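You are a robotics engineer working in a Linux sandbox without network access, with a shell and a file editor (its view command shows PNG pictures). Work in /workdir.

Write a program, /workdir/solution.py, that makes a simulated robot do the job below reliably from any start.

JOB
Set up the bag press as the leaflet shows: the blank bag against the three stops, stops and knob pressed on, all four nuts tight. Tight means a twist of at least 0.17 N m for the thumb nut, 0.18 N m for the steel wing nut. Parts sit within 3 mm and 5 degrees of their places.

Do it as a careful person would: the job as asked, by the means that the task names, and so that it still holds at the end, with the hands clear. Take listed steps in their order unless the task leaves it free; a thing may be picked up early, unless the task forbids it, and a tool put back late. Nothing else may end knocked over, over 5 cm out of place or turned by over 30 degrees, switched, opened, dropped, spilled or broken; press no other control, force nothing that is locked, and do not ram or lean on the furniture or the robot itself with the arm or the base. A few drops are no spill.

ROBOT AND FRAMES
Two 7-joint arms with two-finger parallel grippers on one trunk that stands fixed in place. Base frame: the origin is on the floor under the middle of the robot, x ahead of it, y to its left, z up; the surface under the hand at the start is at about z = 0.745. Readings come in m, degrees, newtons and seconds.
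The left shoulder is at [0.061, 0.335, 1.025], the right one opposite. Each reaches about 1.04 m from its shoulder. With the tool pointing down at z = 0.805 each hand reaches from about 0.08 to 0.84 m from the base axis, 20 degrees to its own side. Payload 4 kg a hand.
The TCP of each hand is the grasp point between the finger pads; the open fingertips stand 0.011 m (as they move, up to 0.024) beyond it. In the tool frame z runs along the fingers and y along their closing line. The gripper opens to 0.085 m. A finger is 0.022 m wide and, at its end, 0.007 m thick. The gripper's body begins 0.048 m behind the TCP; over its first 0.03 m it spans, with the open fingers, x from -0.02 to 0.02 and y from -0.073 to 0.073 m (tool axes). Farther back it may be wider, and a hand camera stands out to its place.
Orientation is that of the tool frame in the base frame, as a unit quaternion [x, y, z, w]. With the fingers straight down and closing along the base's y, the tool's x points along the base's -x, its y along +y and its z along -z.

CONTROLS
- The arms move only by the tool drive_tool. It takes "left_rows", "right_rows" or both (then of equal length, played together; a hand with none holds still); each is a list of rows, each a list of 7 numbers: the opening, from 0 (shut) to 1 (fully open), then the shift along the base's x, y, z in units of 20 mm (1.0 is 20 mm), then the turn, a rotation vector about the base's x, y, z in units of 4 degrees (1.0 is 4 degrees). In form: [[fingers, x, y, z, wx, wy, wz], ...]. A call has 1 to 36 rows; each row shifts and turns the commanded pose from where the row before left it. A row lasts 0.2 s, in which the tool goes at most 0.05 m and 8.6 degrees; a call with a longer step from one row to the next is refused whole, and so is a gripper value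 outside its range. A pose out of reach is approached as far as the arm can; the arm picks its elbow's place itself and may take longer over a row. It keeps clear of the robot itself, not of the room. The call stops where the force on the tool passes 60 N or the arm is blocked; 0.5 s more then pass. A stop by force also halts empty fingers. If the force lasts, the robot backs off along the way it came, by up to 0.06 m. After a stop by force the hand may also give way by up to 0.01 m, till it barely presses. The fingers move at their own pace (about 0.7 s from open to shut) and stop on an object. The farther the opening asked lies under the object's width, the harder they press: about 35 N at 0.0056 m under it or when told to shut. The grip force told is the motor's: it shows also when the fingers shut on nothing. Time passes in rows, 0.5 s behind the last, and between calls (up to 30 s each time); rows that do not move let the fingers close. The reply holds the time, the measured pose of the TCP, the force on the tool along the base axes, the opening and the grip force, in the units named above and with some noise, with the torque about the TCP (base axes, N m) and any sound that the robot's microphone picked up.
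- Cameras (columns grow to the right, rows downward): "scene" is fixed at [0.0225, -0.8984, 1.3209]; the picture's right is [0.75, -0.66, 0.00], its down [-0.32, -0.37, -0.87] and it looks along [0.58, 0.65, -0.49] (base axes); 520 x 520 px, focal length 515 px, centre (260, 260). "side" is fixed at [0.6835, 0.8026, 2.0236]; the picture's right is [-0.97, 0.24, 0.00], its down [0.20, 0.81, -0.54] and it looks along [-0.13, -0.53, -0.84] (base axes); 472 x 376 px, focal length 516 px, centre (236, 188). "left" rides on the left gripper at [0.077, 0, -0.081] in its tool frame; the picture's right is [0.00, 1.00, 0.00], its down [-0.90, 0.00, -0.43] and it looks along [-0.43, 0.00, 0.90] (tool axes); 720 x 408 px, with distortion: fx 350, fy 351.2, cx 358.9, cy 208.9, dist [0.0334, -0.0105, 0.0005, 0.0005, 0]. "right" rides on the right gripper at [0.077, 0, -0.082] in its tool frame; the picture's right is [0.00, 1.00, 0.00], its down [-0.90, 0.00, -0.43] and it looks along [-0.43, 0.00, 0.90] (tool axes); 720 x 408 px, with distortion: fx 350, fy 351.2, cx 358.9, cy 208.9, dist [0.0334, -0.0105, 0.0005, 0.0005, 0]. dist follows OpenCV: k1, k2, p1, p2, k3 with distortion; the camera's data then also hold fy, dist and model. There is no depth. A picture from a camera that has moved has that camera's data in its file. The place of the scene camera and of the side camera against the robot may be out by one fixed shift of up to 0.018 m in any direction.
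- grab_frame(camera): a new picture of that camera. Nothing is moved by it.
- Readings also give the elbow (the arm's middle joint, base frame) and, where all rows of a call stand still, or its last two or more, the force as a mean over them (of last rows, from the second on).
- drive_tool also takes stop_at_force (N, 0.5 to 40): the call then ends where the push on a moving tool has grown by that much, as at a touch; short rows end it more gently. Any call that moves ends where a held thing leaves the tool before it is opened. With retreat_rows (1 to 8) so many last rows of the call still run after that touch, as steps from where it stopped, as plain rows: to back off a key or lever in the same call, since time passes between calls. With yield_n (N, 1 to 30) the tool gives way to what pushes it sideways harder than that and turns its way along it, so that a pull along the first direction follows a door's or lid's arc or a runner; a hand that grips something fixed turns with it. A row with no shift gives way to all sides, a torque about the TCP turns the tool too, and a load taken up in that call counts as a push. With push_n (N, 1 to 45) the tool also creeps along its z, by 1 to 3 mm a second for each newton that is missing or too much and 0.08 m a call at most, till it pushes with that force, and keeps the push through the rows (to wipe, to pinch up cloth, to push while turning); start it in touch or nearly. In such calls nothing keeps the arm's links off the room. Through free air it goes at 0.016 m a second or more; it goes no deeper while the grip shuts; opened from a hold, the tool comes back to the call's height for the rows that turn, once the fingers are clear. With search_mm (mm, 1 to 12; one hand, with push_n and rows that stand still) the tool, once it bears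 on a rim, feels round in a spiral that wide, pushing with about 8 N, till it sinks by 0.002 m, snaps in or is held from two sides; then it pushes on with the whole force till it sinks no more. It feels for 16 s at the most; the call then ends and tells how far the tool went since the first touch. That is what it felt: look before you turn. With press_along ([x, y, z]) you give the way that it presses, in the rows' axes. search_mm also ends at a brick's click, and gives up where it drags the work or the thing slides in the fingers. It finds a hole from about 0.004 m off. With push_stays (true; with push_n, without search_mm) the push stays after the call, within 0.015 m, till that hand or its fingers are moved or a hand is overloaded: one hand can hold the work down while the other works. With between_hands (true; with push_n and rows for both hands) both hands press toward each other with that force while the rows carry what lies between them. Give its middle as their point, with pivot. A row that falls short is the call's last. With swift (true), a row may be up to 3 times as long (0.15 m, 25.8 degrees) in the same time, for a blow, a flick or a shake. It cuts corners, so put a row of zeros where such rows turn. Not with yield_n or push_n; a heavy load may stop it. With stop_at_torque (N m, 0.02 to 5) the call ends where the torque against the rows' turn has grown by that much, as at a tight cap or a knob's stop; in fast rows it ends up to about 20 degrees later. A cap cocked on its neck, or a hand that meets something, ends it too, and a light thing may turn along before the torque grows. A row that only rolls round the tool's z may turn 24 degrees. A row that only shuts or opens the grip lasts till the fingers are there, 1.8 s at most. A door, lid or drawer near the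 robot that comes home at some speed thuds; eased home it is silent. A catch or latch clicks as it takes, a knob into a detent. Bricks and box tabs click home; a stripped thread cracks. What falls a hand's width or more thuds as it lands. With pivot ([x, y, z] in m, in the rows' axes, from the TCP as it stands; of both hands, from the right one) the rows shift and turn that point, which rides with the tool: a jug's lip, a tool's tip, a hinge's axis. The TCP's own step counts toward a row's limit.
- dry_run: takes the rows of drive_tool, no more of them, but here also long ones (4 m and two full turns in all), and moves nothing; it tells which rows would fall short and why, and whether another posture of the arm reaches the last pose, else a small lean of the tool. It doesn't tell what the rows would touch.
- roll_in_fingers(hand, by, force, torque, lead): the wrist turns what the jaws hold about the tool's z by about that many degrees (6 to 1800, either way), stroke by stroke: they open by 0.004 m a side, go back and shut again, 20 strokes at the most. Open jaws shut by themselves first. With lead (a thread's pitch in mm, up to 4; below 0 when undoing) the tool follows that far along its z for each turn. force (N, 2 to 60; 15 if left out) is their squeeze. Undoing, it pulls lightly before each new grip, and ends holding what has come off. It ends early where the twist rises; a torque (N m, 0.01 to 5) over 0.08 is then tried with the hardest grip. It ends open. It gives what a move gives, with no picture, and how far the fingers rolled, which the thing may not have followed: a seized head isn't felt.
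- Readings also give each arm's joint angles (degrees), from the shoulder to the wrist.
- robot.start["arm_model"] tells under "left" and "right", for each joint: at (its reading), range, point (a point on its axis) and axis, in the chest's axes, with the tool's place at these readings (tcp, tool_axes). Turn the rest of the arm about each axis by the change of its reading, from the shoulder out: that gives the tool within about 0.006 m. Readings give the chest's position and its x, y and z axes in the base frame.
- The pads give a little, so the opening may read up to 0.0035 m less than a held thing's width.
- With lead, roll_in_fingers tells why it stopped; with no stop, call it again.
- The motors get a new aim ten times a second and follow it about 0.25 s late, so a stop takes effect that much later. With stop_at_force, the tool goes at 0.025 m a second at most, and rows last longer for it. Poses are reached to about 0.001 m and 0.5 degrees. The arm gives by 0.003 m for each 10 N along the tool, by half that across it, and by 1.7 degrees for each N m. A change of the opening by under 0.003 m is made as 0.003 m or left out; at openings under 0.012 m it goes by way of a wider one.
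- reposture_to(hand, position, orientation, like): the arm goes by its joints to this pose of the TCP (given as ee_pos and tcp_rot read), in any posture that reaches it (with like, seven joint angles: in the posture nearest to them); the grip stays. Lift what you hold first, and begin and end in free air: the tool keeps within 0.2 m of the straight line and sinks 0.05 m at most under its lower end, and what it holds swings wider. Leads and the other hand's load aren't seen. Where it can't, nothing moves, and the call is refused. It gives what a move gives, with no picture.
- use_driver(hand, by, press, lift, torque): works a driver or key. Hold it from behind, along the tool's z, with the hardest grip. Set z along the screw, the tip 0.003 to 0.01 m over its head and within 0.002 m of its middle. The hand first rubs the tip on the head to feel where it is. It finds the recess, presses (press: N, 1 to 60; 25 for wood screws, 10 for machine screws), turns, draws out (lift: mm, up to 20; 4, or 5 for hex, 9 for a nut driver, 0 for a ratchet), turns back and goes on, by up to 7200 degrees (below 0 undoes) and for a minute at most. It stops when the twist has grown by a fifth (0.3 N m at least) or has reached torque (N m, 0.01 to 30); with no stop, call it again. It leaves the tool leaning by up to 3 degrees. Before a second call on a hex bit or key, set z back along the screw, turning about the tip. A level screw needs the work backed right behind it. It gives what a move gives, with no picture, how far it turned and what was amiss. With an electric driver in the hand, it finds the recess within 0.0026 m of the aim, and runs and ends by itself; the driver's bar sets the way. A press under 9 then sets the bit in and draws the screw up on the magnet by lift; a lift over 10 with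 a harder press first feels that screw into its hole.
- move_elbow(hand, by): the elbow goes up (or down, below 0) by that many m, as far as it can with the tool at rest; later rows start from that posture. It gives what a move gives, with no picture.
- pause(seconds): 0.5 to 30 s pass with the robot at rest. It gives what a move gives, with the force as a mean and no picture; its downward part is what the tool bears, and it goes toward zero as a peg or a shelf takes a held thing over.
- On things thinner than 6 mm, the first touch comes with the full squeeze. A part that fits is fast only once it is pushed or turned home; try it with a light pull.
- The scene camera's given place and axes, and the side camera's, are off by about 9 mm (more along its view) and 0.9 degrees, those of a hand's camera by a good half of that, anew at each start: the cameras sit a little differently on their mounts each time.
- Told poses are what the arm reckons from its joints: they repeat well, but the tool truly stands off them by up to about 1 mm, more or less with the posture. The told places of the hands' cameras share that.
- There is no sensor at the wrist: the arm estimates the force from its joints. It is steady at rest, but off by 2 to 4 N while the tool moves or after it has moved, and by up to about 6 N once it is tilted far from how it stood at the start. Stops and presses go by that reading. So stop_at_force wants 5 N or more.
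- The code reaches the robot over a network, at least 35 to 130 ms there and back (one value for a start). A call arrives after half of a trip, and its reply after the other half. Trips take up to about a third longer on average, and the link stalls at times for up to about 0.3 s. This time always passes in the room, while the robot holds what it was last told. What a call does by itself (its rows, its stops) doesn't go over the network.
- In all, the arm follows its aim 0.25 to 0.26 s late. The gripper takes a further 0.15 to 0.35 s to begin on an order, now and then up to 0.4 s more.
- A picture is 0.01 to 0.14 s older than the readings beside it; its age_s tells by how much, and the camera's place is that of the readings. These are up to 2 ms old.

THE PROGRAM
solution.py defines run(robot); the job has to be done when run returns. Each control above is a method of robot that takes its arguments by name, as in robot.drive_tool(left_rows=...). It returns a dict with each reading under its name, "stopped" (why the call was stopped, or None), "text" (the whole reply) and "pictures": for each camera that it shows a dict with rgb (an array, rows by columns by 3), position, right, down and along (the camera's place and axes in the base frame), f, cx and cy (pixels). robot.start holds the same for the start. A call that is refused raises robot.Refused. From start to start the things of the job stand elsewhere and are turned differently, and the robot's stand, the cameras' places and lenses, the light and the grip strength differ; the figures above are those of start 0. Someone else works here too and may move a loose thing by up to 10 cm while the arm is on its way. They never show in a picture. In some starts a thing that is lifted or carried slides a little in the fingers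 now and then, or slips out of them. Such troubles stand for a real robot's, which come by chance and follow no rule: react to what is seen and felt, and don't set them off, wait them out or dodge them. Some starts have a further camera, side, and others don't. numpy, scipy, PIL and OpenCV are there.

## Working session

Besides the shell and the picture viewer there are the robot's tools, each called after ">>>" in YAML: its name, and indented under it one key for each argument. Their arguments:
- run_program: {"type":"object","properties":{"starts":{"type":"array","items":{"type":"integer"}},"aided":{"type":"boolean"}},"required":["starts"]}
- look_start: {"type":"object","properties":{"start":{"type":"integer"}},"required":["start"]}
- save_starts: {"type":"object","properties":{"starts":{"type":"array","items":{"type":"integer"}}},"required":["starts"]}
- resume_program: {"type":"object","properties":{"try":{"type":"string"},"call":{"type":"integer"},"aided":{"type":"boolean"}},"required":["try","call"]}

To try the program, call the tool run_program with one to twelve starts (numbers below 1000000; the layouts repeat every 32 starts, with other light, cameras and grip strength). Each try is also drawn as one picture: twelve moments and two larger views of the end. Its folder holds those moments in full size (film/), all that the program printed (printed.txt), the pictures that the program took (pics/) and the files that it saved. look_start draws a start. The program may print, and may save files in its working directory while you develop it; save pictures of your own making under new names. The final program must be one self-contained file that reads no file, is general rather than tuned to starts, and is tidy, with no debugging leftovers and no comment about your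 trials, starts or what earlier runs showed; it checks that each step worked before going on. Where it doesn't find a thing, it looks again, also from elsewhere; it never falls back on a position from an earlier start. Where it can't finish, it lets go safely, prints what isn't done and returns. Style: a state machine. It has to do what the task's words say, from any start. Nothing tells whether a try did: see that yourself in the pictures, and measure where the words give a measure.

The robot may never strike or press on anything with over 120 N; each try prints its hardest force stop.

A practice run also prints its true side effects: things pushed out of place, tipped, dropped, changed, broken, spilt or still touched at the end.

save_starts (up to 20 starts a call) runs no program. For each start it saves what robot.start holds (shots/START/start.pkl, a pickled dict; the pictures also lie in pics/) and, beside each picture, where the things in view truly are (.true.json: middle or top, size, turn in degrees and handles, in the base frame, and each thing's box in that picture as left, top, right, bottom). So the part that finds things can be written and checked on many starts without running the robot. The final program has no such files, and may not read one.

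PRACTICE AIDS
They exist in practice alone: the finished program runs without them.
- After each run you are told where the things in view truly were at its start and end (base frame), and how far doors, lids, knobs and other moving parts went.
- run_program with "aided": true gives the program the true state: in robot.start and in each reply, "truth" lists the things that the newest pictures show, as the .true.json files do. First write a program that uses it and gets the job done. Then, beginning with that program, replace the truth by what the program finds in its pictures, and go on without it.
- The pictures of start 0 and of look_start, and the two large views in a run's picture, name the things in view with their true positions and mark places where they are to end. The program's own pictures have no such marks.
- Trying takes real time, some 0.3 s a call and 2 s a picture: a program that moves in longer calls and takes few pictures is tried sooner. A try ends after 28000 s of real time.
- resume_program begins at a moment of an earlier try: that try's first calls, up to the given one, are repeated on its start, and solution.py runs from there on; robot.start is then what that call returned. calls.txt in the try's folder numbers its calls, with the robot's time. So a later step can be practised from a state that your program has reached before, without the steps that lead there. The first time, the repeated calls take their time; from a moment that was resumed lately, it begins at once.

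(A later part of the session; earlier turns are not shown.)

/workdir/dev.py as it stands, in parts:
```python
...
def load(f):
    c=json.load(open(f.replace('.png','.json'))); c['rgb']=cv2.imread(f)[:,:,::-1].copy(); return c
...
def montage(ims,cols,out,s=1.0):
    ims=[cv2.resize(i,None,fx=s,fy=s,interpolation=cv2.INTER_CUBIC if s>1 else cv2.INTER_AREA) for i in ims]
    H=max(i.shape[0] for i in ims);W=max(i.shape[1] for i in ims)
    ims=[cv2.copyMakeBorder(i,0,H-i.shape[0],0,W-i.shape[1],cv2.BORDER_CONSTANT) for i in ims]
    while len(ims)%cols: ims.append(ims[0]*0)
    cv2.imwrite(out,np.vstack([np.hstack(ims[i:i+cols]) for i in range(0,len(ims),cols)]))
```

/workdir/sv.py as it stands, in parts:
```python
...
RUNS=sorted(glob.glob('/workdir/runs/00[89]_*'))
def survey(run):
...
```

```bash
cd /workdir && cat src/d_calib.py src/e_find.py src/f_world.py
```

```text
# ---------------------------------------------------------------- calibrating a hand camera

class Chart:
    """A level patch of the room, seen from straight above: rows run along x, columns along y."""

    def __init__(self, low, high, z, cell):
        self.low, self.high, self.z, self.cell = np.array(low[:2], float), np.array(high[:2], float), z, cell
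        self.shape = tuple(np.ceil((self.high - self.low) / cell).astype(int))

    def points(self, cells):
        """From (column, row) to the room."""
        cells = np.asarray(cells, float)
        return np.concatenate([self.low + cells[..., ::-1] * self.cell, np.full(cells.shape[:-1] + (1,), self.z)], -1)

    def grid(self):
        return self.points(np.stack(np.meshgrid(np.arange(self.shape[1]), np.arange(self.shape[0])), -1))

    def pixels(self, view):
        """Each cell's place in the picture, and whether the picture shows it."""
        coarse = view.project(self.points(np.stack(np.meshgrid(*(np.arange(0, n + 8, 8) for n in self.shape[::-1])), -1)))
        columns, rows = np.meshgrid(*(np.arange(n, dtype=np.float32) / 8 for n in self.shape[::-1]))
        pixels = cv2.remap(coarse.astype(np.float32), columns, rows, cv2.INTER_LINEAR)
        return pixels, (view.sample(pixels, view.open_area) > 0) & view.within(pixels)

    def draw(self, view):
        pixels, covered = self.pixels(view)
        return view.sample(pixels, view.rgb), covered


def mount_by_pads(arm, pictures, shifts):
    """The camera's mount as the open finger pads tell it; they alone stay sharp in the mean picture."""
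    mean = dict(pictures[0], rgb=np.mean([p["rgb"] for p in pictures], 0),
                position=np.zeros(3), right=X, down=Y, along=Z)
    views, shape = [View(mean)], pad_shape(round(arm.opening / MM, 1))
    expected = (arm.told_camera @ arm.mount).inv
    tries = [fit(views, shape, expected.shifted(np.array(shift) * MM), (6, 6, 6, 0.01, 0.01, 0.01), (12, 8, 5, 3, 2, 2))
             for shift in itertools.product(shifts, repeat=3)]
    pads = max(tries, key=lambda pose: edge_score(views, shape, pose))
    return arm.told_camera.inv @ pads.inv, edge_score(views, shape, pads)


def feature_tracks(views, level):
    """Spots that show in several pictures: for each sighting its picture, its spot and its pixel."""
    found = []
    for view in views:
        reach = view.on_level([(0, 0), (719, 0), (160, 300), (560, 300)], level)
        chart = Chart(np.maximum(reach.min(0), view.pose.p - 0.35), np.minimum(reach.max(0), view.pose.p + 0.35), level, 0.7 * MM)
        image, covered = chart.draw(view)
        inner = cv2.erode(covered.astype(np.uint8), np.ones((15, 15), np.uint8))
        keys, looks = cv2.SIFT_create(1200, contrastThreshold=0.008).detectAndCompute(cv2.cvtColor(image, cv2.COLOR_RGB2GRAY), inner)
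        keep = [i for i, key in enumerate(keys) if 2.5 < key.size < 20]
        found.append((chart.points(np.reshape([keys[i].pt for i in keep], (-1, 2))), looks[keep] if keep else np.zeros((0, 128))))
    links = []
    starts = np.cumsum([0] + [len(places) for places, _ in found])
    for (i, (places, looks)), (j, (others, other_looks)) in itertools.combinations(enumerate(found), 2):
        if min(len(places), len(others)) > 1:
            unlike = cdist(looks, other_looks) + 1e4 * (cdist(places, others) > 0.02)
            best, second = np.partition(unlike, 1, axis=1)[:, :2].T
            links += [(starts[i] + a, starts[j] + unlike[a].argmin()) for a in np.flatnonzero((best < 170) & (best < 0.7 * second))]
    links = np.reshape(links, (-1, 2)).astype(int)
    graph = sparse.coo_matrix((np.ones(len(links)), links.T), shape=(starts[-1],) * 2)
    spot = connected_components(graph, directed=False)[1]
    picture = np.repeat(np.arange(len(views)), np.diff(starts))
    count = np.bincount(spot)
    distinct = np.bincount(np.unique(np.c_[spot, picture], axis=0)[:, 0])
    keep = ((count > 1) & (count == distinct))[spot]
    places = np.vstack([places for places, _ in found])
    return picture[keep], np.unique(spot[keep], return_inverse=True)[1], places[keep]


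def adjust_mount(views, mount, pivot, level):
    """Bundle adjustment: turns the mount about the pivot (camera's frame) till all pictures agree."""
    picture, spot, places = feature_tracks(views, level)
    if len(spot) < 30:
        return mount
    seen = np.vstack([v.normalised(v.project(places[picture == i])) for i, v in enumerate(views) if (picture == i).any()])
    origins = np.array([(v.told @ mount).p for v in views])[picture]
    rotations = np.array([(v.told @ mount).R for v in views])[picture]
    spots = np.stack([np.bincount(spot, places[:, k]) for k in range(3)], 1) / np.bincount(spot)[:, None]
    first_spot = 6 + 6 * len(views)
    columns = np.c_[np.tile(np.arange(6), (len(spot), 1)), 6 + 6 * picture[:, None] + np.arange(6), first_spot + 3 * spot[:, None] + np.arange(3)]
    spread = np.r_[[0.3 * MM] * 3, [0.007] * 3, np.tile([0.4 * MM] * 3 + [0.0006] * 3, len(views)), np.full(spots.size, 0.02)]

    def misses(u):
        local = np.einsum("nij,ni->nj", rotations, spots[spot] + u[:, 12:] - origins - u[:, 6:9]) - u[:, :3]
        local = Rotation.from_rotvec(-u[:, 3:6]).apply(Rotation.from_rotvec(-u[:, 9:12]).apply(local) - pivot) + pivot
        return ((local[:, :2] / local[:, 2:] - seen) * views[0].focal).ravel()

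    x = np.zeros(len(spread))
    for scale in (10, 6, 4, 2, 1, 0.7, 0.5, 0.5):
        miss = misses(x[columns])
        slopes = np.stack([(misses(x[columns] + 1e-6 * e) - miss) / 1e-6 for e in np.eye(15)], 1)
        J = sparse.csr_matrix((slopes.ravel(), (np.repeat(np.arange(len(miss)), 15), np.repeat(columns, 2, 0).ravel())), (len(miss), len(x)))
        error = np.linalg.norm(miss.reshape(-1, 2), axis=1)
        weight = np.repeat(1 / (1 + (error / scale) ** 2) ** 2, 2) / 0.3 ** 2
        x -= spsolve((J.T @ sparse.diags(weight) @ J + sparse.diags(spread ** -2.0)).tocsc(), J.T @ (weight * miss) + x / spread ** 2)
    return mount @ Pose().turned(Rotation.from_rotvec(x[3:6]).as_matrix(), pivot)


def calibrate(arm, pictures, level):
    """Finds where the camera truly sits on the hand; tells whether the pads were made out."""
    for shifts in ((-9, -3, 3, 9), (-4, 0, 4), (-5, 0, 5)):
        arm.mount, score = mount_by_pads(arm, pictures, shifts)
        if score > 0.55:
            break
    pivot = (arm.told_camera @ arm.mount).inv(np.zeros(3))
    arm.mount = adjust_mount([arm.view(p) for p in pictures], arm.mount, pivot, level)
    arm.mount, score = mount_by_pads(arm, pictures, [0])
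    return score > 0.4


# ---------------------------------------------------------------- finding large things by their outlines

def slope_field(image, covered):
    """Edge strength from 0 to 1, with twice the edge's direction as its phase."""
    image = np.log(image.astype(np.float32) + 20)
    square = -((cv2.Sobel(image, -1, 0, 1, scale=0.25) + 1j * cv2.Sobel(image, -1, 1, 0, scale=0.25)) ** 2).mean(2)
    return square / (np.abs(square) + (2 * EDGE_CONTRAST) ** 2) * cv2.erode(covered.astype(np.float32), np.ones((3, 3)))


def edge_field(views, chart):
    """The slope field over the chart, averaged over the views."""
    total, count = np.zeros(chart.shape, np.complex64), np.zeros(chart.shape, np.float32)
    fine = Chart(chart.low, chart.high, chart.z, chart.cell / 2)
    for view in views:
        pixels, covered = fine.pixels(view)
        field = slope_field(view.sample(pixels), covered)
        real, imaginary, weight = (cv2.GaussianBlur(a.astype(np.float32), (0, 0), 1)[::2, ::2] for a in (field.real, field.imag, covered))
        total += real + 1j * imaginary
        count += weight
    return total / (count + 0.3)


def outline_candidates(views, shape, resting, height, chart, yaws, count):
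    """Poses at which the shape's edges at this height over its resting place coincide with edges in the pictures."""
    chart = Chart(chart.low, chart.high, chart.z + height, chart.cell)
    size = [fft.next_fast_len(n + int(shape.radius / chart.cell)) for n in chart.shape]
    spectrum = fft.fft2(edge_field(views, chart), size)
    points, tangents = resting(shape.points), shape.tangents @ resting.R.T
    rim = (np.abs(points[:, 2] - height) < 2.5 * MM) & (np.abs(tangents[:, 2]) < 0.2) & ~shape.smooth
    points, tangents = (a[rim, 0] + 1j * a[rim, 1] for a in (points, tangents))
    best, best_yaw = np.zeros(chart.shape, np.float32), np.zeros(chart.shape)
    for yaw in yaws:
        spin = np.exp(1j * np.radians(yaw))
        cells = points * spin / chart.cell
        template = np.zeros(size, np.complex64)
        np.add.at(template, (np.round(cells.real).astype(int), np.round(cells.imag).astype(int)), (tangents * spin) ** 2)
        match = fft.ifft2(spectrum * fft.fft2(template).conj())[:chart.shape[0], :chart.shape[1]].real
        best_yaw[match > best] = yaw
        best = np.maximum(best, match)
    return [placed(*chart.grid[row, column, :2], chart.z - height, best_yaw[row, column]) @ resting
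            for row, column in peaks(best, 3, 0)[:count]]


def peaks(image, apart, least):
    """(row, column) of the local maxima, the highest first."""
    found = np.argwhere((image == cv2.dilate(image, np.ones((2 * apart + 1,) * 2, np.uint8))) & (image > least))
    return found[np.argsort(-image[tuple(found.T)])]


# ---------------------------------------------------------------- rating a supposed thing

def facing(view, shape, pose, points, normals):
    """Which of the shape's surface points the view shows well."""
    eye = pose.inv(view.pose.p)
    shown = (unit(eye - points) * normals).sum(1) > 0.3
    shown[shown] = view.sees(pose(points[shown])) & ~shape.hides(points[shown], eye)
    return shown


def colour_score(views, kind, pose):
    """The share of the thing's visible surface that has its colour."""
    likeness = [np.zeros(1)]
    for view in views:
        for tone, points, normals in kind.spots:
            shown = facing(view, kind.shape, pose, points, normals)
            if shown.any():
                likeness.append(view.sample(view.project(pose(points[shown]))[None], view.likeness(tone))[0])
    return np.concatenate(likeness).mean()


def hole_score(views, shape, pose):
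    """From 1 where the holes that should show do so, to -1 where they don't."""
    votes = []
    for view in views:
        for centre, normal, radius in shape.marks:
            if facing(view, shape, pose, centre[None], normal[None])[0]:
                u = unit(np.cross(normal, (0.6, 0.7, 0.4)))
                ring = np.array([turn(normal, a) @ u for a in range(0, 360, 45)]) * radius
                inner, outer = view.sample(view.project(pose(centre + [0.45 * ring, 1.55 * ring]))).sum(2) + 30
                votes.append(2 * ramp(np.median(outer) / inner.mean(), 1.05, 1.35) - 1)
    return sum(votes) / (len(votes) + 1)


def sighting(views, kind, pose):
    """A supposed thing, rated by how well the pictures bear it out: about 1 where it truly is."""
    good, total = edge_support(views, kind.shape, pose)
    thing = Thing(kind, pose, good / (total + 3) + 0.4 * colour_score(views, kind, pose) + 0.15 * hole_score(views, kind.shape, pose))
    thing.evidence = good
    return thing


# ---------------------------------------------------------------- finding small things by their colour

def colour_patches(views, chart, tones):
    """Places where a patch of a small part's colour, size and crispness shows: (tone, place), the clearest first."""
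    blur = lambda image, size: cv2.GaussianBlur(image, (0, 0), size / chart.cell)
    total, count = np.zeros((len(tones) + 1,) + chart.shape, np.float32), np.full(chart.shape, 1e-3, np.float32)
    for view in views:
        pixels, covered = chart.pixels(view)
        slope = slope_field(view.sample(pixels), covered)
        crispness = blur(np.abs(slope), 9 * MM) - np.hypot(blur(slope.real, 9 * MM), blur(slope.imag, 9 * MM))
        weight = blur(covered.astype(np.float32), 5 * MM) ** 4 * covered * (0.25 / np.linalg.norm(chart.grid - view.pose.p, axis=2)) ** 4
        total += np.array([crispness] + [view.sample(pixels, view.likeness(tone)) for tone in tones]) * weight
        count += weight
    crispness, *likenesses = total / count
    found = []
    for tone, likeness in zip(tones, likenesses):
        strength = (blur(likeness, 7 * MM) - blur(likeness, 25 * MM)) * ramp(crispness, 0.05, 0.25)
        found += [(strength[row, column], tone, chart.grid[row, column])
                  for row, column in peaks(strength, round(0.012 / chart.cell), 0.07)]
    return [(tone, place) for _, tone, place in sorted(found, key=lambda patch: -patch[0])]


def nearest_views(views, place, count):
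    """The nearest few views that show the place and its surroundings."""
    around = place + box(-15, 15, -15, 15, 0, 10) * MM
    showing = [view for view in views if view.sees(around).mean() > 0.8]
    return sorted(showing, key=lambda view: np.linalg.norm(view.pose.p - place))[:count]


def silhouette_guesses(views, kind, place, restings):
    """For each way of resting, the turns and places at which the thing best covers its colour in the first view."""
    view = views[0]
    middle = view.project(place)
    half = int(view.focal[0] * (kind.shape.radius + 4 * MM) / ((place - view.pose.p) @ view.pose.R[:, 2]) * 1.2)
    roam = max(8, half // 2)
    origin = np.round(middle).astype(int) - half
    likeness = cv2.getRectSubPix((view.likeness(kind.tone) - 0.4) * view.open_area, (2 * (half + roam) + 1,) * 2, tuple(origin + half + 0.0))
    guesses = []
    for resting in restings:
        period = 360 // sum(angle_between(same.R @ resting.R[2], resting.R[2]) < 1 for same in kind.same)
        tries = []
        for yaw in range(0, period, 15):
            pose = placed(*place[:2], 0, yaw) @ resting
            mask = view.silhouette(kind.shape, pose, origin, 2 * half + 1)
            _, cover, _, corner = cv2.minMaxLoc(cv2.matchTemplate(likeness, mask, cv2.TM_CCORR))
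            centre = pose(kind.shape.centre)
            moved = view.on_level(view.project(centre) + corner - roam, centre[2])[0]
            tries.append((cover, pose.shifted(moved - centre)))
        covers = np.array([cover for cover, _ in tries])
        local = np.flatnonzero((covers >= np.roll(covers, 1)) & (covers >= np.roll(covers, -1)))
        guesses += [tries[i] for i in sorted(local, key=lambda i: -covers[i])[:4]]
    return sorted(guesses, key=lambda guess: -guess[0])




# ---------------------------------------------------------------- what is known of the bench

RESTING, FREE = (6, 6, 0.8, 0.7, 0.7, 15), (6, 6, 5, 15, 15, 15)
DOUBTFUL, SURE = 0.6, 0.85


class World:
    """The things found so far, each where it was last seen."""

    def __init__(self):
        self.things = []
        self.plate = self.mat = None

    def all(self, *kinds):
        return [thing for thing in self.things if thing.kind in kinds]

    def loose(self, kind):
        return [thing for thing in self.all(kind) if not thing.seated]

    def others(self, *things):
        return [thing for thing in self.things if thing not in things]

    def ground(self, points):
        """The height of the bench, the mat or the plate under the points."""
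        level = np.full(len(points), self.plate.pose.p[2] - PLATE_THICKNESS - MAT_THICKNESS)
        for surface in (self.mat, self.plate):
            inside = (np.abs(surface.pose.inv(points)[:, :2]) < surface.shape.corners[:, :2].max(0)).all(1)
            level[inside] = surface.pose.p[2]
        return level

    def levels(self, place, reach):
        """The heights on which a thing near this place may lie."""
        levels = set(self.ground(place + lathe([(0, 0), (reach, 0)], sides=8)))
        for screen in self.all(SCREEN):
            inside = np.abs(screen.pose.inv(place)[:2])
            if (inside < 0.1).all():
                levels = {screen.pose.p[2]} | ({screen.pose.p[2] + 0.02} if (inside > 0.07).any() else set())
        return sorted(levels)

    def dress(self, views, *but):
        """The views, knowing of all things but these."""
        for view in views:
            view.surfaces = [surface for surface in (self.mat, self.plate) if surface]
        return [view.among(self.others(*but)) for view in views]

    def overlap(self, thing, *but):
        """The share of the thing that would lie inside other things."""
        points = thing.pose(thing.shape.points)
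        inside = points[:, 2] < self.ground(points) - 2.5 * MM
        for other in self.others(thing, *but):
            if np.linalg.norm(other.place - thing.place) < other.shape.radius + thing.shape.radius:
                inside |= other.shape.contains(other.pose.inv(points), -0.5 * MM)
        return inside.mean()

    def likeliest(self, sightings, *but):
        """The sighting that is best borne out, explains most, and lies as things do."""
        most = max(thing.evidence for thing in sightings) + 1

        def likelihood(thing):
            off = [min(angle_between(same.R @ thing.pose.R[2], resting.R[2]) for same in thing.kind.same) for resting in thing.kind.restings]
            propped = ramp(min(off), 2, 6) * (0.03 if len(self.levels(thing.place, thing.shape.radius)) > 1 else 0.1)
            return (thing.rating + 0.3 * np.log((thing.evidence + 1) / most) + 0.08 * (np.argmin(off) == 0)
                    - propped - self.overlap(thing, *but))

        return sorted(sightings, key=likelihood, reverse=True)

    def identify(self, views, kinds, place, thorough=False):
        """The small part of one of these kinds that best explains what shows at this place."""
        views = nearest_views(views, place, 3)
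        if not views:
            return None
        levels = self.levels(place, 0.015)

        def guesses(ways, count):
            ranked = {kind: silhouette_guesses(views, kind, place, ways(kind)) for kind in kinds}
            most = max(found[0][0] for found in ranked.values())
            return [(kind, pose) for kind in kinds for cover, pose in ranked[kind][:count] if cover >= min(0.6 * most, most)]

        found = [sighting(views, kind, fit(views[:2], kind.shape, pose, RESTING, (5, 3, 2)))
                 for kind, pose in guesses(lambda kind: [way.raised(z) for way in kind.restings for z in levels], 14)]
        found = self.likeliest(found)[:4]
        if len(views) > 1 and found[0].rating > 0.4:
            found += [sighting(views, thing.kind, fit(views, thing.shape, thing.pose, FREE, (5, 4, 3, 2, 2))) for thing in found]
            if thorough and max(thing.rating for thing in found) < 1:
                found += [sighting(views, kind, fit(views, kind.shape, pose, FREE, (8, 6, 4, 3, 2, 2)))
                          for kind, pose in guesses(lambda kind: [way.raised(levels[0]) for way in kind.leanings], 40)]
        return self.likeliest(found)[0]

    def region(self, z, cell):
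        """A chart of the mat and the bench round it."""
        corners = self.mat.pose(box(-590, 590, -315, 290, 0, 0) * MM)
        return Chart(corners.min(0), corners.max(0), z, cell)

    def missing(self, kind, least):
        return sum(thing.rating >= least or thing.seated for thing in self.all(kind)) < kind.count

    def spot_small_parts(self, views, kinds, patience=14):
        """Adds the parts of these kinds that the views show and that aren't known yet."""
        tones = sorted({kind.tone for kind in kinds})
        chart, tried = self.region(self.mat.pose.p[2] + 8 * MM, 1.5 * MM), []
        for tone, place in colour_patches(self.dress(views), chart, tones):
            alike = [kind for kind in SMALL_KINDS if kind.tone == tone or {kind.tone, tone} == {"white", "steel"}]
            taken = any(np.linalg.norm((thing.place - place)[:2]) < thing.shape.radius for thing in self.all(*SMALL_KINDS))
            again = any(alike == kinds_tried and np.linalg.norm(place - there) < 0.012 for kinds_tried, there in tried)
            if taken or again or not patience or not any(self.missing(kind, SURE) for kind in alike if kind in kinds):
                continue
            tried.append((alike, place))
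            thing = self.identify(self.dress(views), alike, place)
            if thing and thing.rating > DOUBTFUL and self.overlap(thing) < 0.2:
                self.things.append(thing)
            else:
                patience -= 1
        for kind in SMALL_KINDS:
            for thing in sorted(self.all(kind), key=lambda thing: (thing.seated, thing.rating))[:-kind.count]:
                self.things.remove(thing)

    def spot_large(self, views, kind, ways, chart, yaws, slack=(8, 8, 2, 1, 1, 3), count=5):
        """The best sighting of a large thing; `ways` lists its resting poses, each with the height of its clearest outline."""
        views, found = self.dress(views), []
        for resting, height in ways:
            rim = resting(kind.shape.points)
            middle = resting.inv(rim[np.abs(rim[:, 2] - height) < 2.5 * MM].mean(0))
            for pose in outline_candidates(views, kind.shape, resting, height, chart, yaws, count):
                for flip in (0, 180) if np.ptp(yaws) > 150 else (0,):
                    near = nearest_views(views, pose(kind.shape.centre), 4) if kind.shape.radius < 0.2 else views
                    found.append(sighting(near, kind, fit(near, kind.shape, pose.turned(turn(Z, flip), pose(middle)), slack, (8, 5, 3, 2, 2))))
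        return found
```

```bash
cd /workdir && cat sv.py tmp/det.py dev.py build.py exp/survey.py py; ls runs | tail -30; ls start0/pics; cat meas.py | head -60
```

```text
import pickle,os,glob,numpy as np
from lib import *
class Rb: pass
RUNS=sorted(glob.glob('/workdir/runs/00[89]_*'))
def survey(run):
    d=pickle.load(open(run+'/survey.pkl','rb')); rb=Rb(); rb.start=d['start']
    f=run+'/mounts.pkl'; M=pickle.load(open(f,'rb')) if os.path.exists(f) else {}
    V={}
    for h in ('right','left'):
        a=Arm(rb,h); pics=[p for p,_,_ in d[h]]
        if h not in M:
            ok=calibrate(a,pics,0.754); M[h]=(a.mount.p,a.mount.R); pickle.dump(M,open(f,'wb'))
            if not ok: print('calib poor',run,h)
        a.mount=Pose(*M[h]); V[h]=[a.view(p) for p in pics]
    T=d['start']['truth']; T=T['things'] if isinstance(T,dict) else T
    bag=[t for t in T if 'bag' in t['name']][0]
    return V,T,placed(bag['centre'][0]-.159,bag['centre'][1]-.32,.772,-90),d
from sv import *
import time,sys
from meas import draw,montage
NAMES={'screen rest':REST,'hinge block':BLOCK,'hinge keeper':KEEPER,'clamp jaw':JAW,'register stop':STOP,'thumb nut':THUMB_NUT}
ims=[]
for run in [r for r in RUNS if r[-2:] in sys.argv[1:] or len(sys.argv)<2]:
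    V,T,P,d=survey(run); t=time.time(); R=V['right']
    mat=P@placed(.0004,.0972,-.018)
    spots=mat(np.c_[np.random.default_rng(0).uniform(-1,1,(500,2))*(.46,.28),np.zeros(500)])
    cols=np.vstack([v.sample(v.project(spots[v.sees(spots)])[None])[0] for v in R]); 
    g=np.median(cols/cols.mean(1,keepdims=True),0)
    for v in R: v.grey=g
    w=World(); w.plate=Thing(PLATE,P); w.mat=Thing(MAT,mat)
    w.things=[Thing(EASEL,P@placed(.0405,.1832,-.018)),Thing(HOLDER,P@placed(.3105,.1515,-.018))]
    w.spot_small_parts(R,SMALL_KINDS)
    found=w.all(*SMALL_KINDS); print(run[-2:],len(found),round(time.time()-t,1),end='')
    out=[]; ok=[]
    for th in found:
        s,k,p=th.rating,th.kind,th.pose
        c=p(k.shape.centre); m=[t for t in T if NAMES.get(t['name']) is k and np.linalg.norm(c-t['centre'])<.012]
        tag=''
        if m:
            dy=wrap(p.yaw-m[0]['yaw']) if len(k.same)<3 else 0
            tl=p.tilt
            if k is KEEPER and tl>90: tl=180-tl; dy=wrap(dy+180)
            tag='ok' if abs(tl-m[0]['tilt'])<5 and abs(dy)<4 and np.linalg.norm(c-m[0]['centre'])<.0045 else f"BAD(dy{dy:.0f},tilt{p.tilt:.0f}/{m[0]['tilt']},{np.linalg.norm(c-m[0]['centre'])*1e3:.0f}mm)"
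        elif k in (WING_NUT,KNOB,THUMB_NUT): tag='ok' if p.tilt<4 else str(np.round(-p.R[2],2))
        if tag=='ok': ok.append(round(float(s),2))
        else: out.append(f'{k.name[-7:]} {s:.2f} {tag}')
        vs=nearest_views(R,c,1)
        if not tag=='ok' and vs:
            im=draw(vs[0],k.shape,p,150); cv2.putText(im,f'{run[-2:]} {k.name[-7:]} {s:.2f}',(0,12),0,.45,(255,0,0)); ims.append(im)
    print('   ok',len(ok),min(ok),max(ok),'; '.join(out))
montage(ims[:100],10,'tmp/a.png')
import numpy as np, cv2, json, glob
from scipy.spatial.transform import Rotation as Rot
DOWN=Rot.from_quat([0,1,0,0])
def load(f):
    c=json.load(open(f.replace('.png','.json'))); c['rgb']=cv2.imread(f)[:,:,::-1].copy(); return c
def Kd(c): return np.array([[c['f'],0,c['cx']],[0,c.get('fy',c['f']),c['cy']],[0,0,1.]]),np.array(c.get('dist',[0]*5),float)
def Rm(c): return np.array([c['right'],c['down'],c['along']],float)
def ray(c,uv):
    K,d=Kd(c); n=cv2.undistortPoints(np.array(uv,float).reshape(-1,1,2),K,d).reshape(-1,2)
    r=np.c_[n,np.ones(len(n))]@Rm(c); return r/np.linalg.norm(r,axis=1)[:,None]
def proj(c,P):
    K,d=Kd(c); X=(np.array(P,float).reshape(-1,3)-c['position'])@Rm(c).T
    return cv2.projectPoints(X,np.zeros(3),np.zeros(3),K,d)[0].reshape(-1,2)
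def onz(c,uv,z):
    r=ray(c,uv); p=np.array(c['position']); return p+r*((z-p[2])/r[:,2])[:,None]
def tri(obs):
    A=np.zeros((3,3));b=np.zeros(3)
    for c,uv in obs:
        r=ray(c,uv)[0]; M=np.eye(3)-np.outer(r,r); A+=M; b+=M@np.array(c['position'])
    return np.linalg.solve(A,b)
class A:
    def __init__(s,robot):
        s.r=robot; s.last=robot.start
    def pose(s,h): return np.array(s.last[h+'_ee_pos']),Rot.from_quat(s.last[h+'_tcp_rot'])
    def go(s,h,p,R,o=1.0,step=0.04,**kw):
        p0,R0=s.pose(h); d=np.array(p)-p0; w=(R*R0.inv()).as_rotvec(degrees=True)
        n=int(max(1,np.ceil(np.linalg.norm(d)/step),np.ceil(np.linalg.norm(w)/8)))
        rows=[[o,*(d/n/0.02),*(w/n/4)]]*n
        rows=[[float(x) for x in r] for r in rows]
        s.last=s.r.drive_tool(**{h+'_rows':rows},**kw)
        p1,R1=s.pose(h)
        print(h,np.round(p1-p,4),np.round((R1*R.inv()).as_rotvec(degrees=True),2),s.last['stopped'],s.last[h+'_contact_force'],s.last[h+'_opening'],s.last[h+'_joint angles'])
def yawR(yaw,tilt=0):
    return Rot.from_euler('z',yaw,degrees=True)*Rot.from_euler('y',tilt,degrees=True)*DOWN
def view(a,h,T,yaw,tilt,d,row=-5):
    R=yawR(yaw,tilt); ang=np.radians(25.5+row)
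    dirv=R.apply([-np.sin(ang),0,np.cos(ang)])
    cam=np.array(T)-dirv*d; p=cam-R.apply([0.077,0,-0.081])
    a.go(h,p,R); a.r.grab_frame(camera=h)
def montage(ims,cols,out,s=1.0):
    ims=[cv2.resize(i,None,fx=s,fy=s,interpolation=cv2.INTER_CUBIC if s>1 else cv2.INTER_AREA) for i in ims]
    H=max(i.shape[0] for i in ims);W=max(i.shape[1] for i in ims)
    ims=[cv2.copyMakeBorder(i,0,H-i.shape[0],0,W-i.shape[1],cv2.BORDER_CONSTANT) for i in ims]
    while len(ims)%cols: ims.append(ims[0]*0)
    cv2.imwrite(out,np.vstack([np.hstack(ims[i:i+cols]) for i in range(0,len(ims),cols)]))
import glob,sys
s=''.join(open(f).read() for f in sorted(glob.glob('/workdir/src/*.py')))
open('/workdir/lib.py','w').write(s)
if len(sys.argv)>1: s+='\n\n'+open(sys.argv[1]).read()
open('/workdir/solution.py','w').write(s)
def run(robot):
    import pickle,json,glob
    R,L=Arm(robot,'right'),Arm(robot,'left')
    px,py=None,None
    for t in robot.start['truth']['things'] if isinstance(robot.start['truth'],dict) else robot.start['truth']:
        if t['name']=='flat paper bag': px,py=t['centre'][0]-0.159,t['centre'][1]-0.32
    out={'start':robot.start,'right':[],'left':[],'plate':(px,py)}
    def shot(a,x,y,z,yaw,lean=0):
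        ok=a.move(Pose((x,y,z),tool_rotation(yaw,(0,lean,0))))
        if not ok: print('MISS',a.side,x,y,yaw,a.reply['stopped'])
        out[a.side].append((a.picture(),a.pose.p,a.pose.R))
    def touch(a):
        a.move(Pose((px-0.03,py,0.82),a.aim.R if 0 else tool_rotation(-180)),opening=0)
        a.drive([[0,0,0,-0.5,0,0,0]]*4,stop_at_force=6)
        out[a.side+'_touch']=(a.pose.p,a.force); a.take_pose_as_aim()
        print(a.side,a.pose.p,a.force)
        a.move(a.aim.raised(0.05)); out[a.side+'_shut']=a.picture(); a.move(a.aim.raised(0.12),opening=0.085)
    shot(L,0.40,0.28,1.12,0); shot(R,0.40,-0.22,1.12,0)
    for dx in (-0.17,-0.02,0.10): shot(R,px+dx,py-0.38,0.95,0)
    shot(R,px,py-0.42,0.95,-90)
    for dx in (0.16,0.02,-0.12): shot(R,px+dx,py-0.38,0.94,-180,-22)
    shot(R,px-0.03,py-0.06,0.95,-180,-22)
    touch(R)
    R.move(Pose((0.35,-0.5,1.05),tool_rotation(-180)))
    shot(L,px-0.14,py+0.34,0.98,0); shot(L,px+0.04,py+0.34,0.98,0); shot(L,px,py+0.40,0.98,90); shot(L,px+0.16,py+0.34,0.98,180,-22); shot(L,px-0.04,py+0.34,0.96,180,-22);shot(L,px-0.03,py+0.06,0.95,180,-22)
    touch(L)
    pickle.dump(out,open('survey.pkl','wb'))
#!/bin/bash
rm -f /workdir/tmp/a.png
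PYTHONPATH=$PYTHONPATH:/workdir:/workdir/src OMP_NUM_THREADS=1 OPENBLAS_NUM_THREADS=1 exec python3 "$@"
003_start0
004_start1
005_start0
006_start0
007_start0
008_start34
008_start36
009_start32
009_start39
009_start42
009_start46
009_start47
009_start51
009_start53
009_start55
009_start57
009_start59
009_start62
009_start63
000_left.json
000_left.png
000_right.json
000_right.png
000_scene.json
000_scene.png
000_side.json
000_side.png
import sys,pickle; sys.path.insert(0,'/workdir'); sys.path.insert(0,'/workdir/src')
from a_geom import *
from dev import montage, load
def baviews(h): 
    V=[View(c) for c in pickle.load(open(f'/workdir/tmp/ba_{h}.pkl','rb'))]
    return V
def draw(view,shape,pose,s=4,pad=10,extra=(),gain=1.0):
    uv=view.project(pose(shape.corners)); lo=np.maximum(uv.min(0)-pad,0).astype(int); hi=np.minimum(uv.max(0)+pad,view.size).astype(int)
    if (hi<=lo+2).any(): return np.zeros((10,10,3),np.uint8)
    if s>20: s=s/max(hi-lo)
    im=cv2.resize(cv2.convertScaleAbs(view.rgb[lo[1]:hi[1],lo[0]:hi[0],::-1],alpha=gain),None,fx=s,fy=s,interpolation=cv2.INTER_CUBIC)
    for sh,po in [(shape,pose)]+list(extra):
      for p in shown_edges(view,sh,po)[2]:
        cv2.circle(im,tuple(np.round(((p-lo+0.5)*s-0.5)*8).astype(int)),8,(255,0,255),-1,cv2.LINE_AA,3)
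    return im
def near(V,shape,pose,n=6,dmax=0.3,vmax=275):
    c=pose(shape.centre); L=[v for v in V if v.within(v.project(c),20) and v.project(c)[1]<vmax and np.linalg.norm(v.pose.p-c)<dmax]
    return sorted(L,key=lambda v:np.linalg.norm(v.pose.p-c))[:n]
def tune(build,th,insts,slack=(5,5,5,.01,.01,5),passes=3,fixed=(),rng=(1.5,0.7,0.4)):
    th=dict(th)
    for it in range(passes):
        sh=build(**th)
        insts=[(V,fit(V,sh,p,slack,(8,6,4,3,2,2) if it==0 else (3,2,2))) for V,p in insts]
        for k in th:
            if k in fixed: continue
            ds=np.linspace(-1,1,9)*min(rng[min(it,len(rng)-1)],max(0.4*abs(th[k]),0.3)); sc=[]
            for d in ds:
                s=build(**{**th,k:th[k]+d}); sc.append(sum(edge_score(V,s,p) for V,p in insts))
            th[k]=round(th[k]+ds[np.argmax(sc)],2)
    sh=build(**th)
    insts=[(V,fit(V,sh,p,slack,(2,2))) for V,p in insts]
    print({k:float(v) for k,v in th.items()})
    for V,p in insts: print('  ',len(V),np.round(p.p,4),round(p.yaw,2),round(p.tilt,2),round(edge_score(V,sh,p),3))
    return sh,insts
def ortho(v,frame,x0,x1,y0,y1,res=0.25,grid=10,gain=1.0):
    """picture of the plane z=0 of frame; columns = x, rows = -y (mm)"""
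    gx,gy=np.meshgrid(np.arange(x0,x1,res),np.arange(y1,y0,-res))
    uv=v.project(frame(np.stack([gx,gy,gx*0],-1)*MM)).astype(np.float32)
    im=cv2.convertScaleAbs(cv2.remap(v.rgb[:,:,::-1],uv[...,0],uv[...,1],cv2.INTER_CUBIC),alpha=gain)
    for x in range(int(np.ceil(x0/grid))*grid,int(x1),grid):
        c=int(round((x-x0)/res)); im[::4,c]=(0,255,255); cv2.putText(im,str(x),(c+1,10),0,0.35,(0,0,255))
    for y in range(int(np.ceil(y0/grid+.01))*grid,int(y1),grid):
        c=int(round((y1-y)/res)); im[c,::4]=(0,255,255); cv2.putText(im,str(y),(0,c-1),0,0.35,(0,0,255))
    return im
```

View /workdir/start0/pics/000_scene.png

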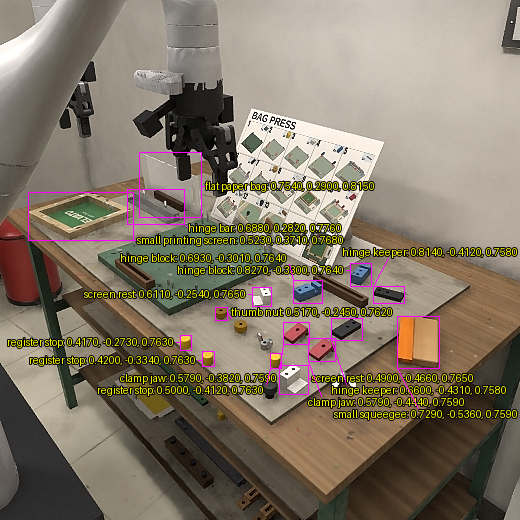

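```bash
cd /workdir && ls tmp | head -80; cat > tmp/m1.py <<'E'
from sv import *
from dev import montage
run=[r for r in RUNS if r.endswith('59')][0]
d=pickle.load(open(run+'/survey.pkl','rb'))
montage([p['rgb'][:,:,::-1] for p,_,_ in d['right']]+[d['left'][i][0]['rgb'][:,:,::-1] for i in (0,1,4)],3,'tmp/a.png',0.75)
for t in d['start']['truth']: print(t['name'],t['centre'],t.get('yaw'),t.get('tilt'))
import pprint; print(d['start']['arm_model']['right'])
E
./py tmp/m1.py
```

```text
a.png
b.png
ba.py
ba_left.pkl
ba_right.pkl
cal.py
det.py
g1.py
g2.py
g3.py
g4.py
g5.py
g6.py
g7.py
g8.py
m.py
pad.py
s1.py
t.py
t2.py
screen rest [0.543, -0.533, 0.765] 19.0 0
screen rest [0.509, -0.307, 0.765] -13.0 0
hinge block [0.492, -0.471, 0.764] 5.0 0
hinge block [0.587, -0.28, 0.764] 175.0 0
hinge bar [0.538, 0.232, 0.776] -90.0 0
hinge keeper [0.459, -0.547, 0.758] 59.0 0
hinge keeper [0.66, -0.419, 0.758] -139.0 0
flat paper bag [0.604, 0.24, 0.815] -90.0 93
small printing screen [0.395, 0.232, 0.768] -90.0 0
clamp jaw [0.429, -0.432, 0.759] -90.0 13
clamp jaw [0.429, -0.494, 0.759] -90.0 13
small squeegee [0.597, -0.39, 0.789] -90.0 0
register stop [0.31, -0.295, 0.763] -90.0 0
register stop [0.264, -0.369, 0.763] -143.0 0
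register stop [0.28, -0.418, 0.763] -175.0 0
thumb nut [0.401, -0.283, 0.762] 161.0 0
{'at': [33.11, 13.39, 58.61, 94.8, -11.62, 78.3, -152.78], 'range': [[-175.0, 175.0], [-126.0, 126.0], [-175.0, 175.0], [2.0, 145.0], [-175.0, 175.0], [-117.0, 117.0], [-175.0, 175.0]], 'point': [[0.06, -0.33, -0.1284], [0.0629, -0.3345, 0.0], [0.1072, -0.3132, 0.2047], [0.1507, -0.2809, 0.4081], [0.3349, -0.3685, 0.3648], [0.4273, -0.4157, 0.3434], [0.4275, -0.4157, 0.176]], 'axis': [[0.0, 0.0, 1.0], [-0.5463, 0.8376, 0.0], [-0.194, -0.1265, -0.9728], [0.411, 0.8899, -0.1977], [-0.8714, 0.4473, 0.2016], [0.4566, 0.8897, -0.0004], [-0.0009, 0.001, 1.0]], 'slides': [False, False, False, False, False, False, False], 'tcp': [0.4277, -0.4158, 0.0339], 'tool_axes': [[-1.0, -0.0009, -0.0009], [-0.0009, 1.0, -0.001], [0.0009, -0.001, -1.0]]}
```

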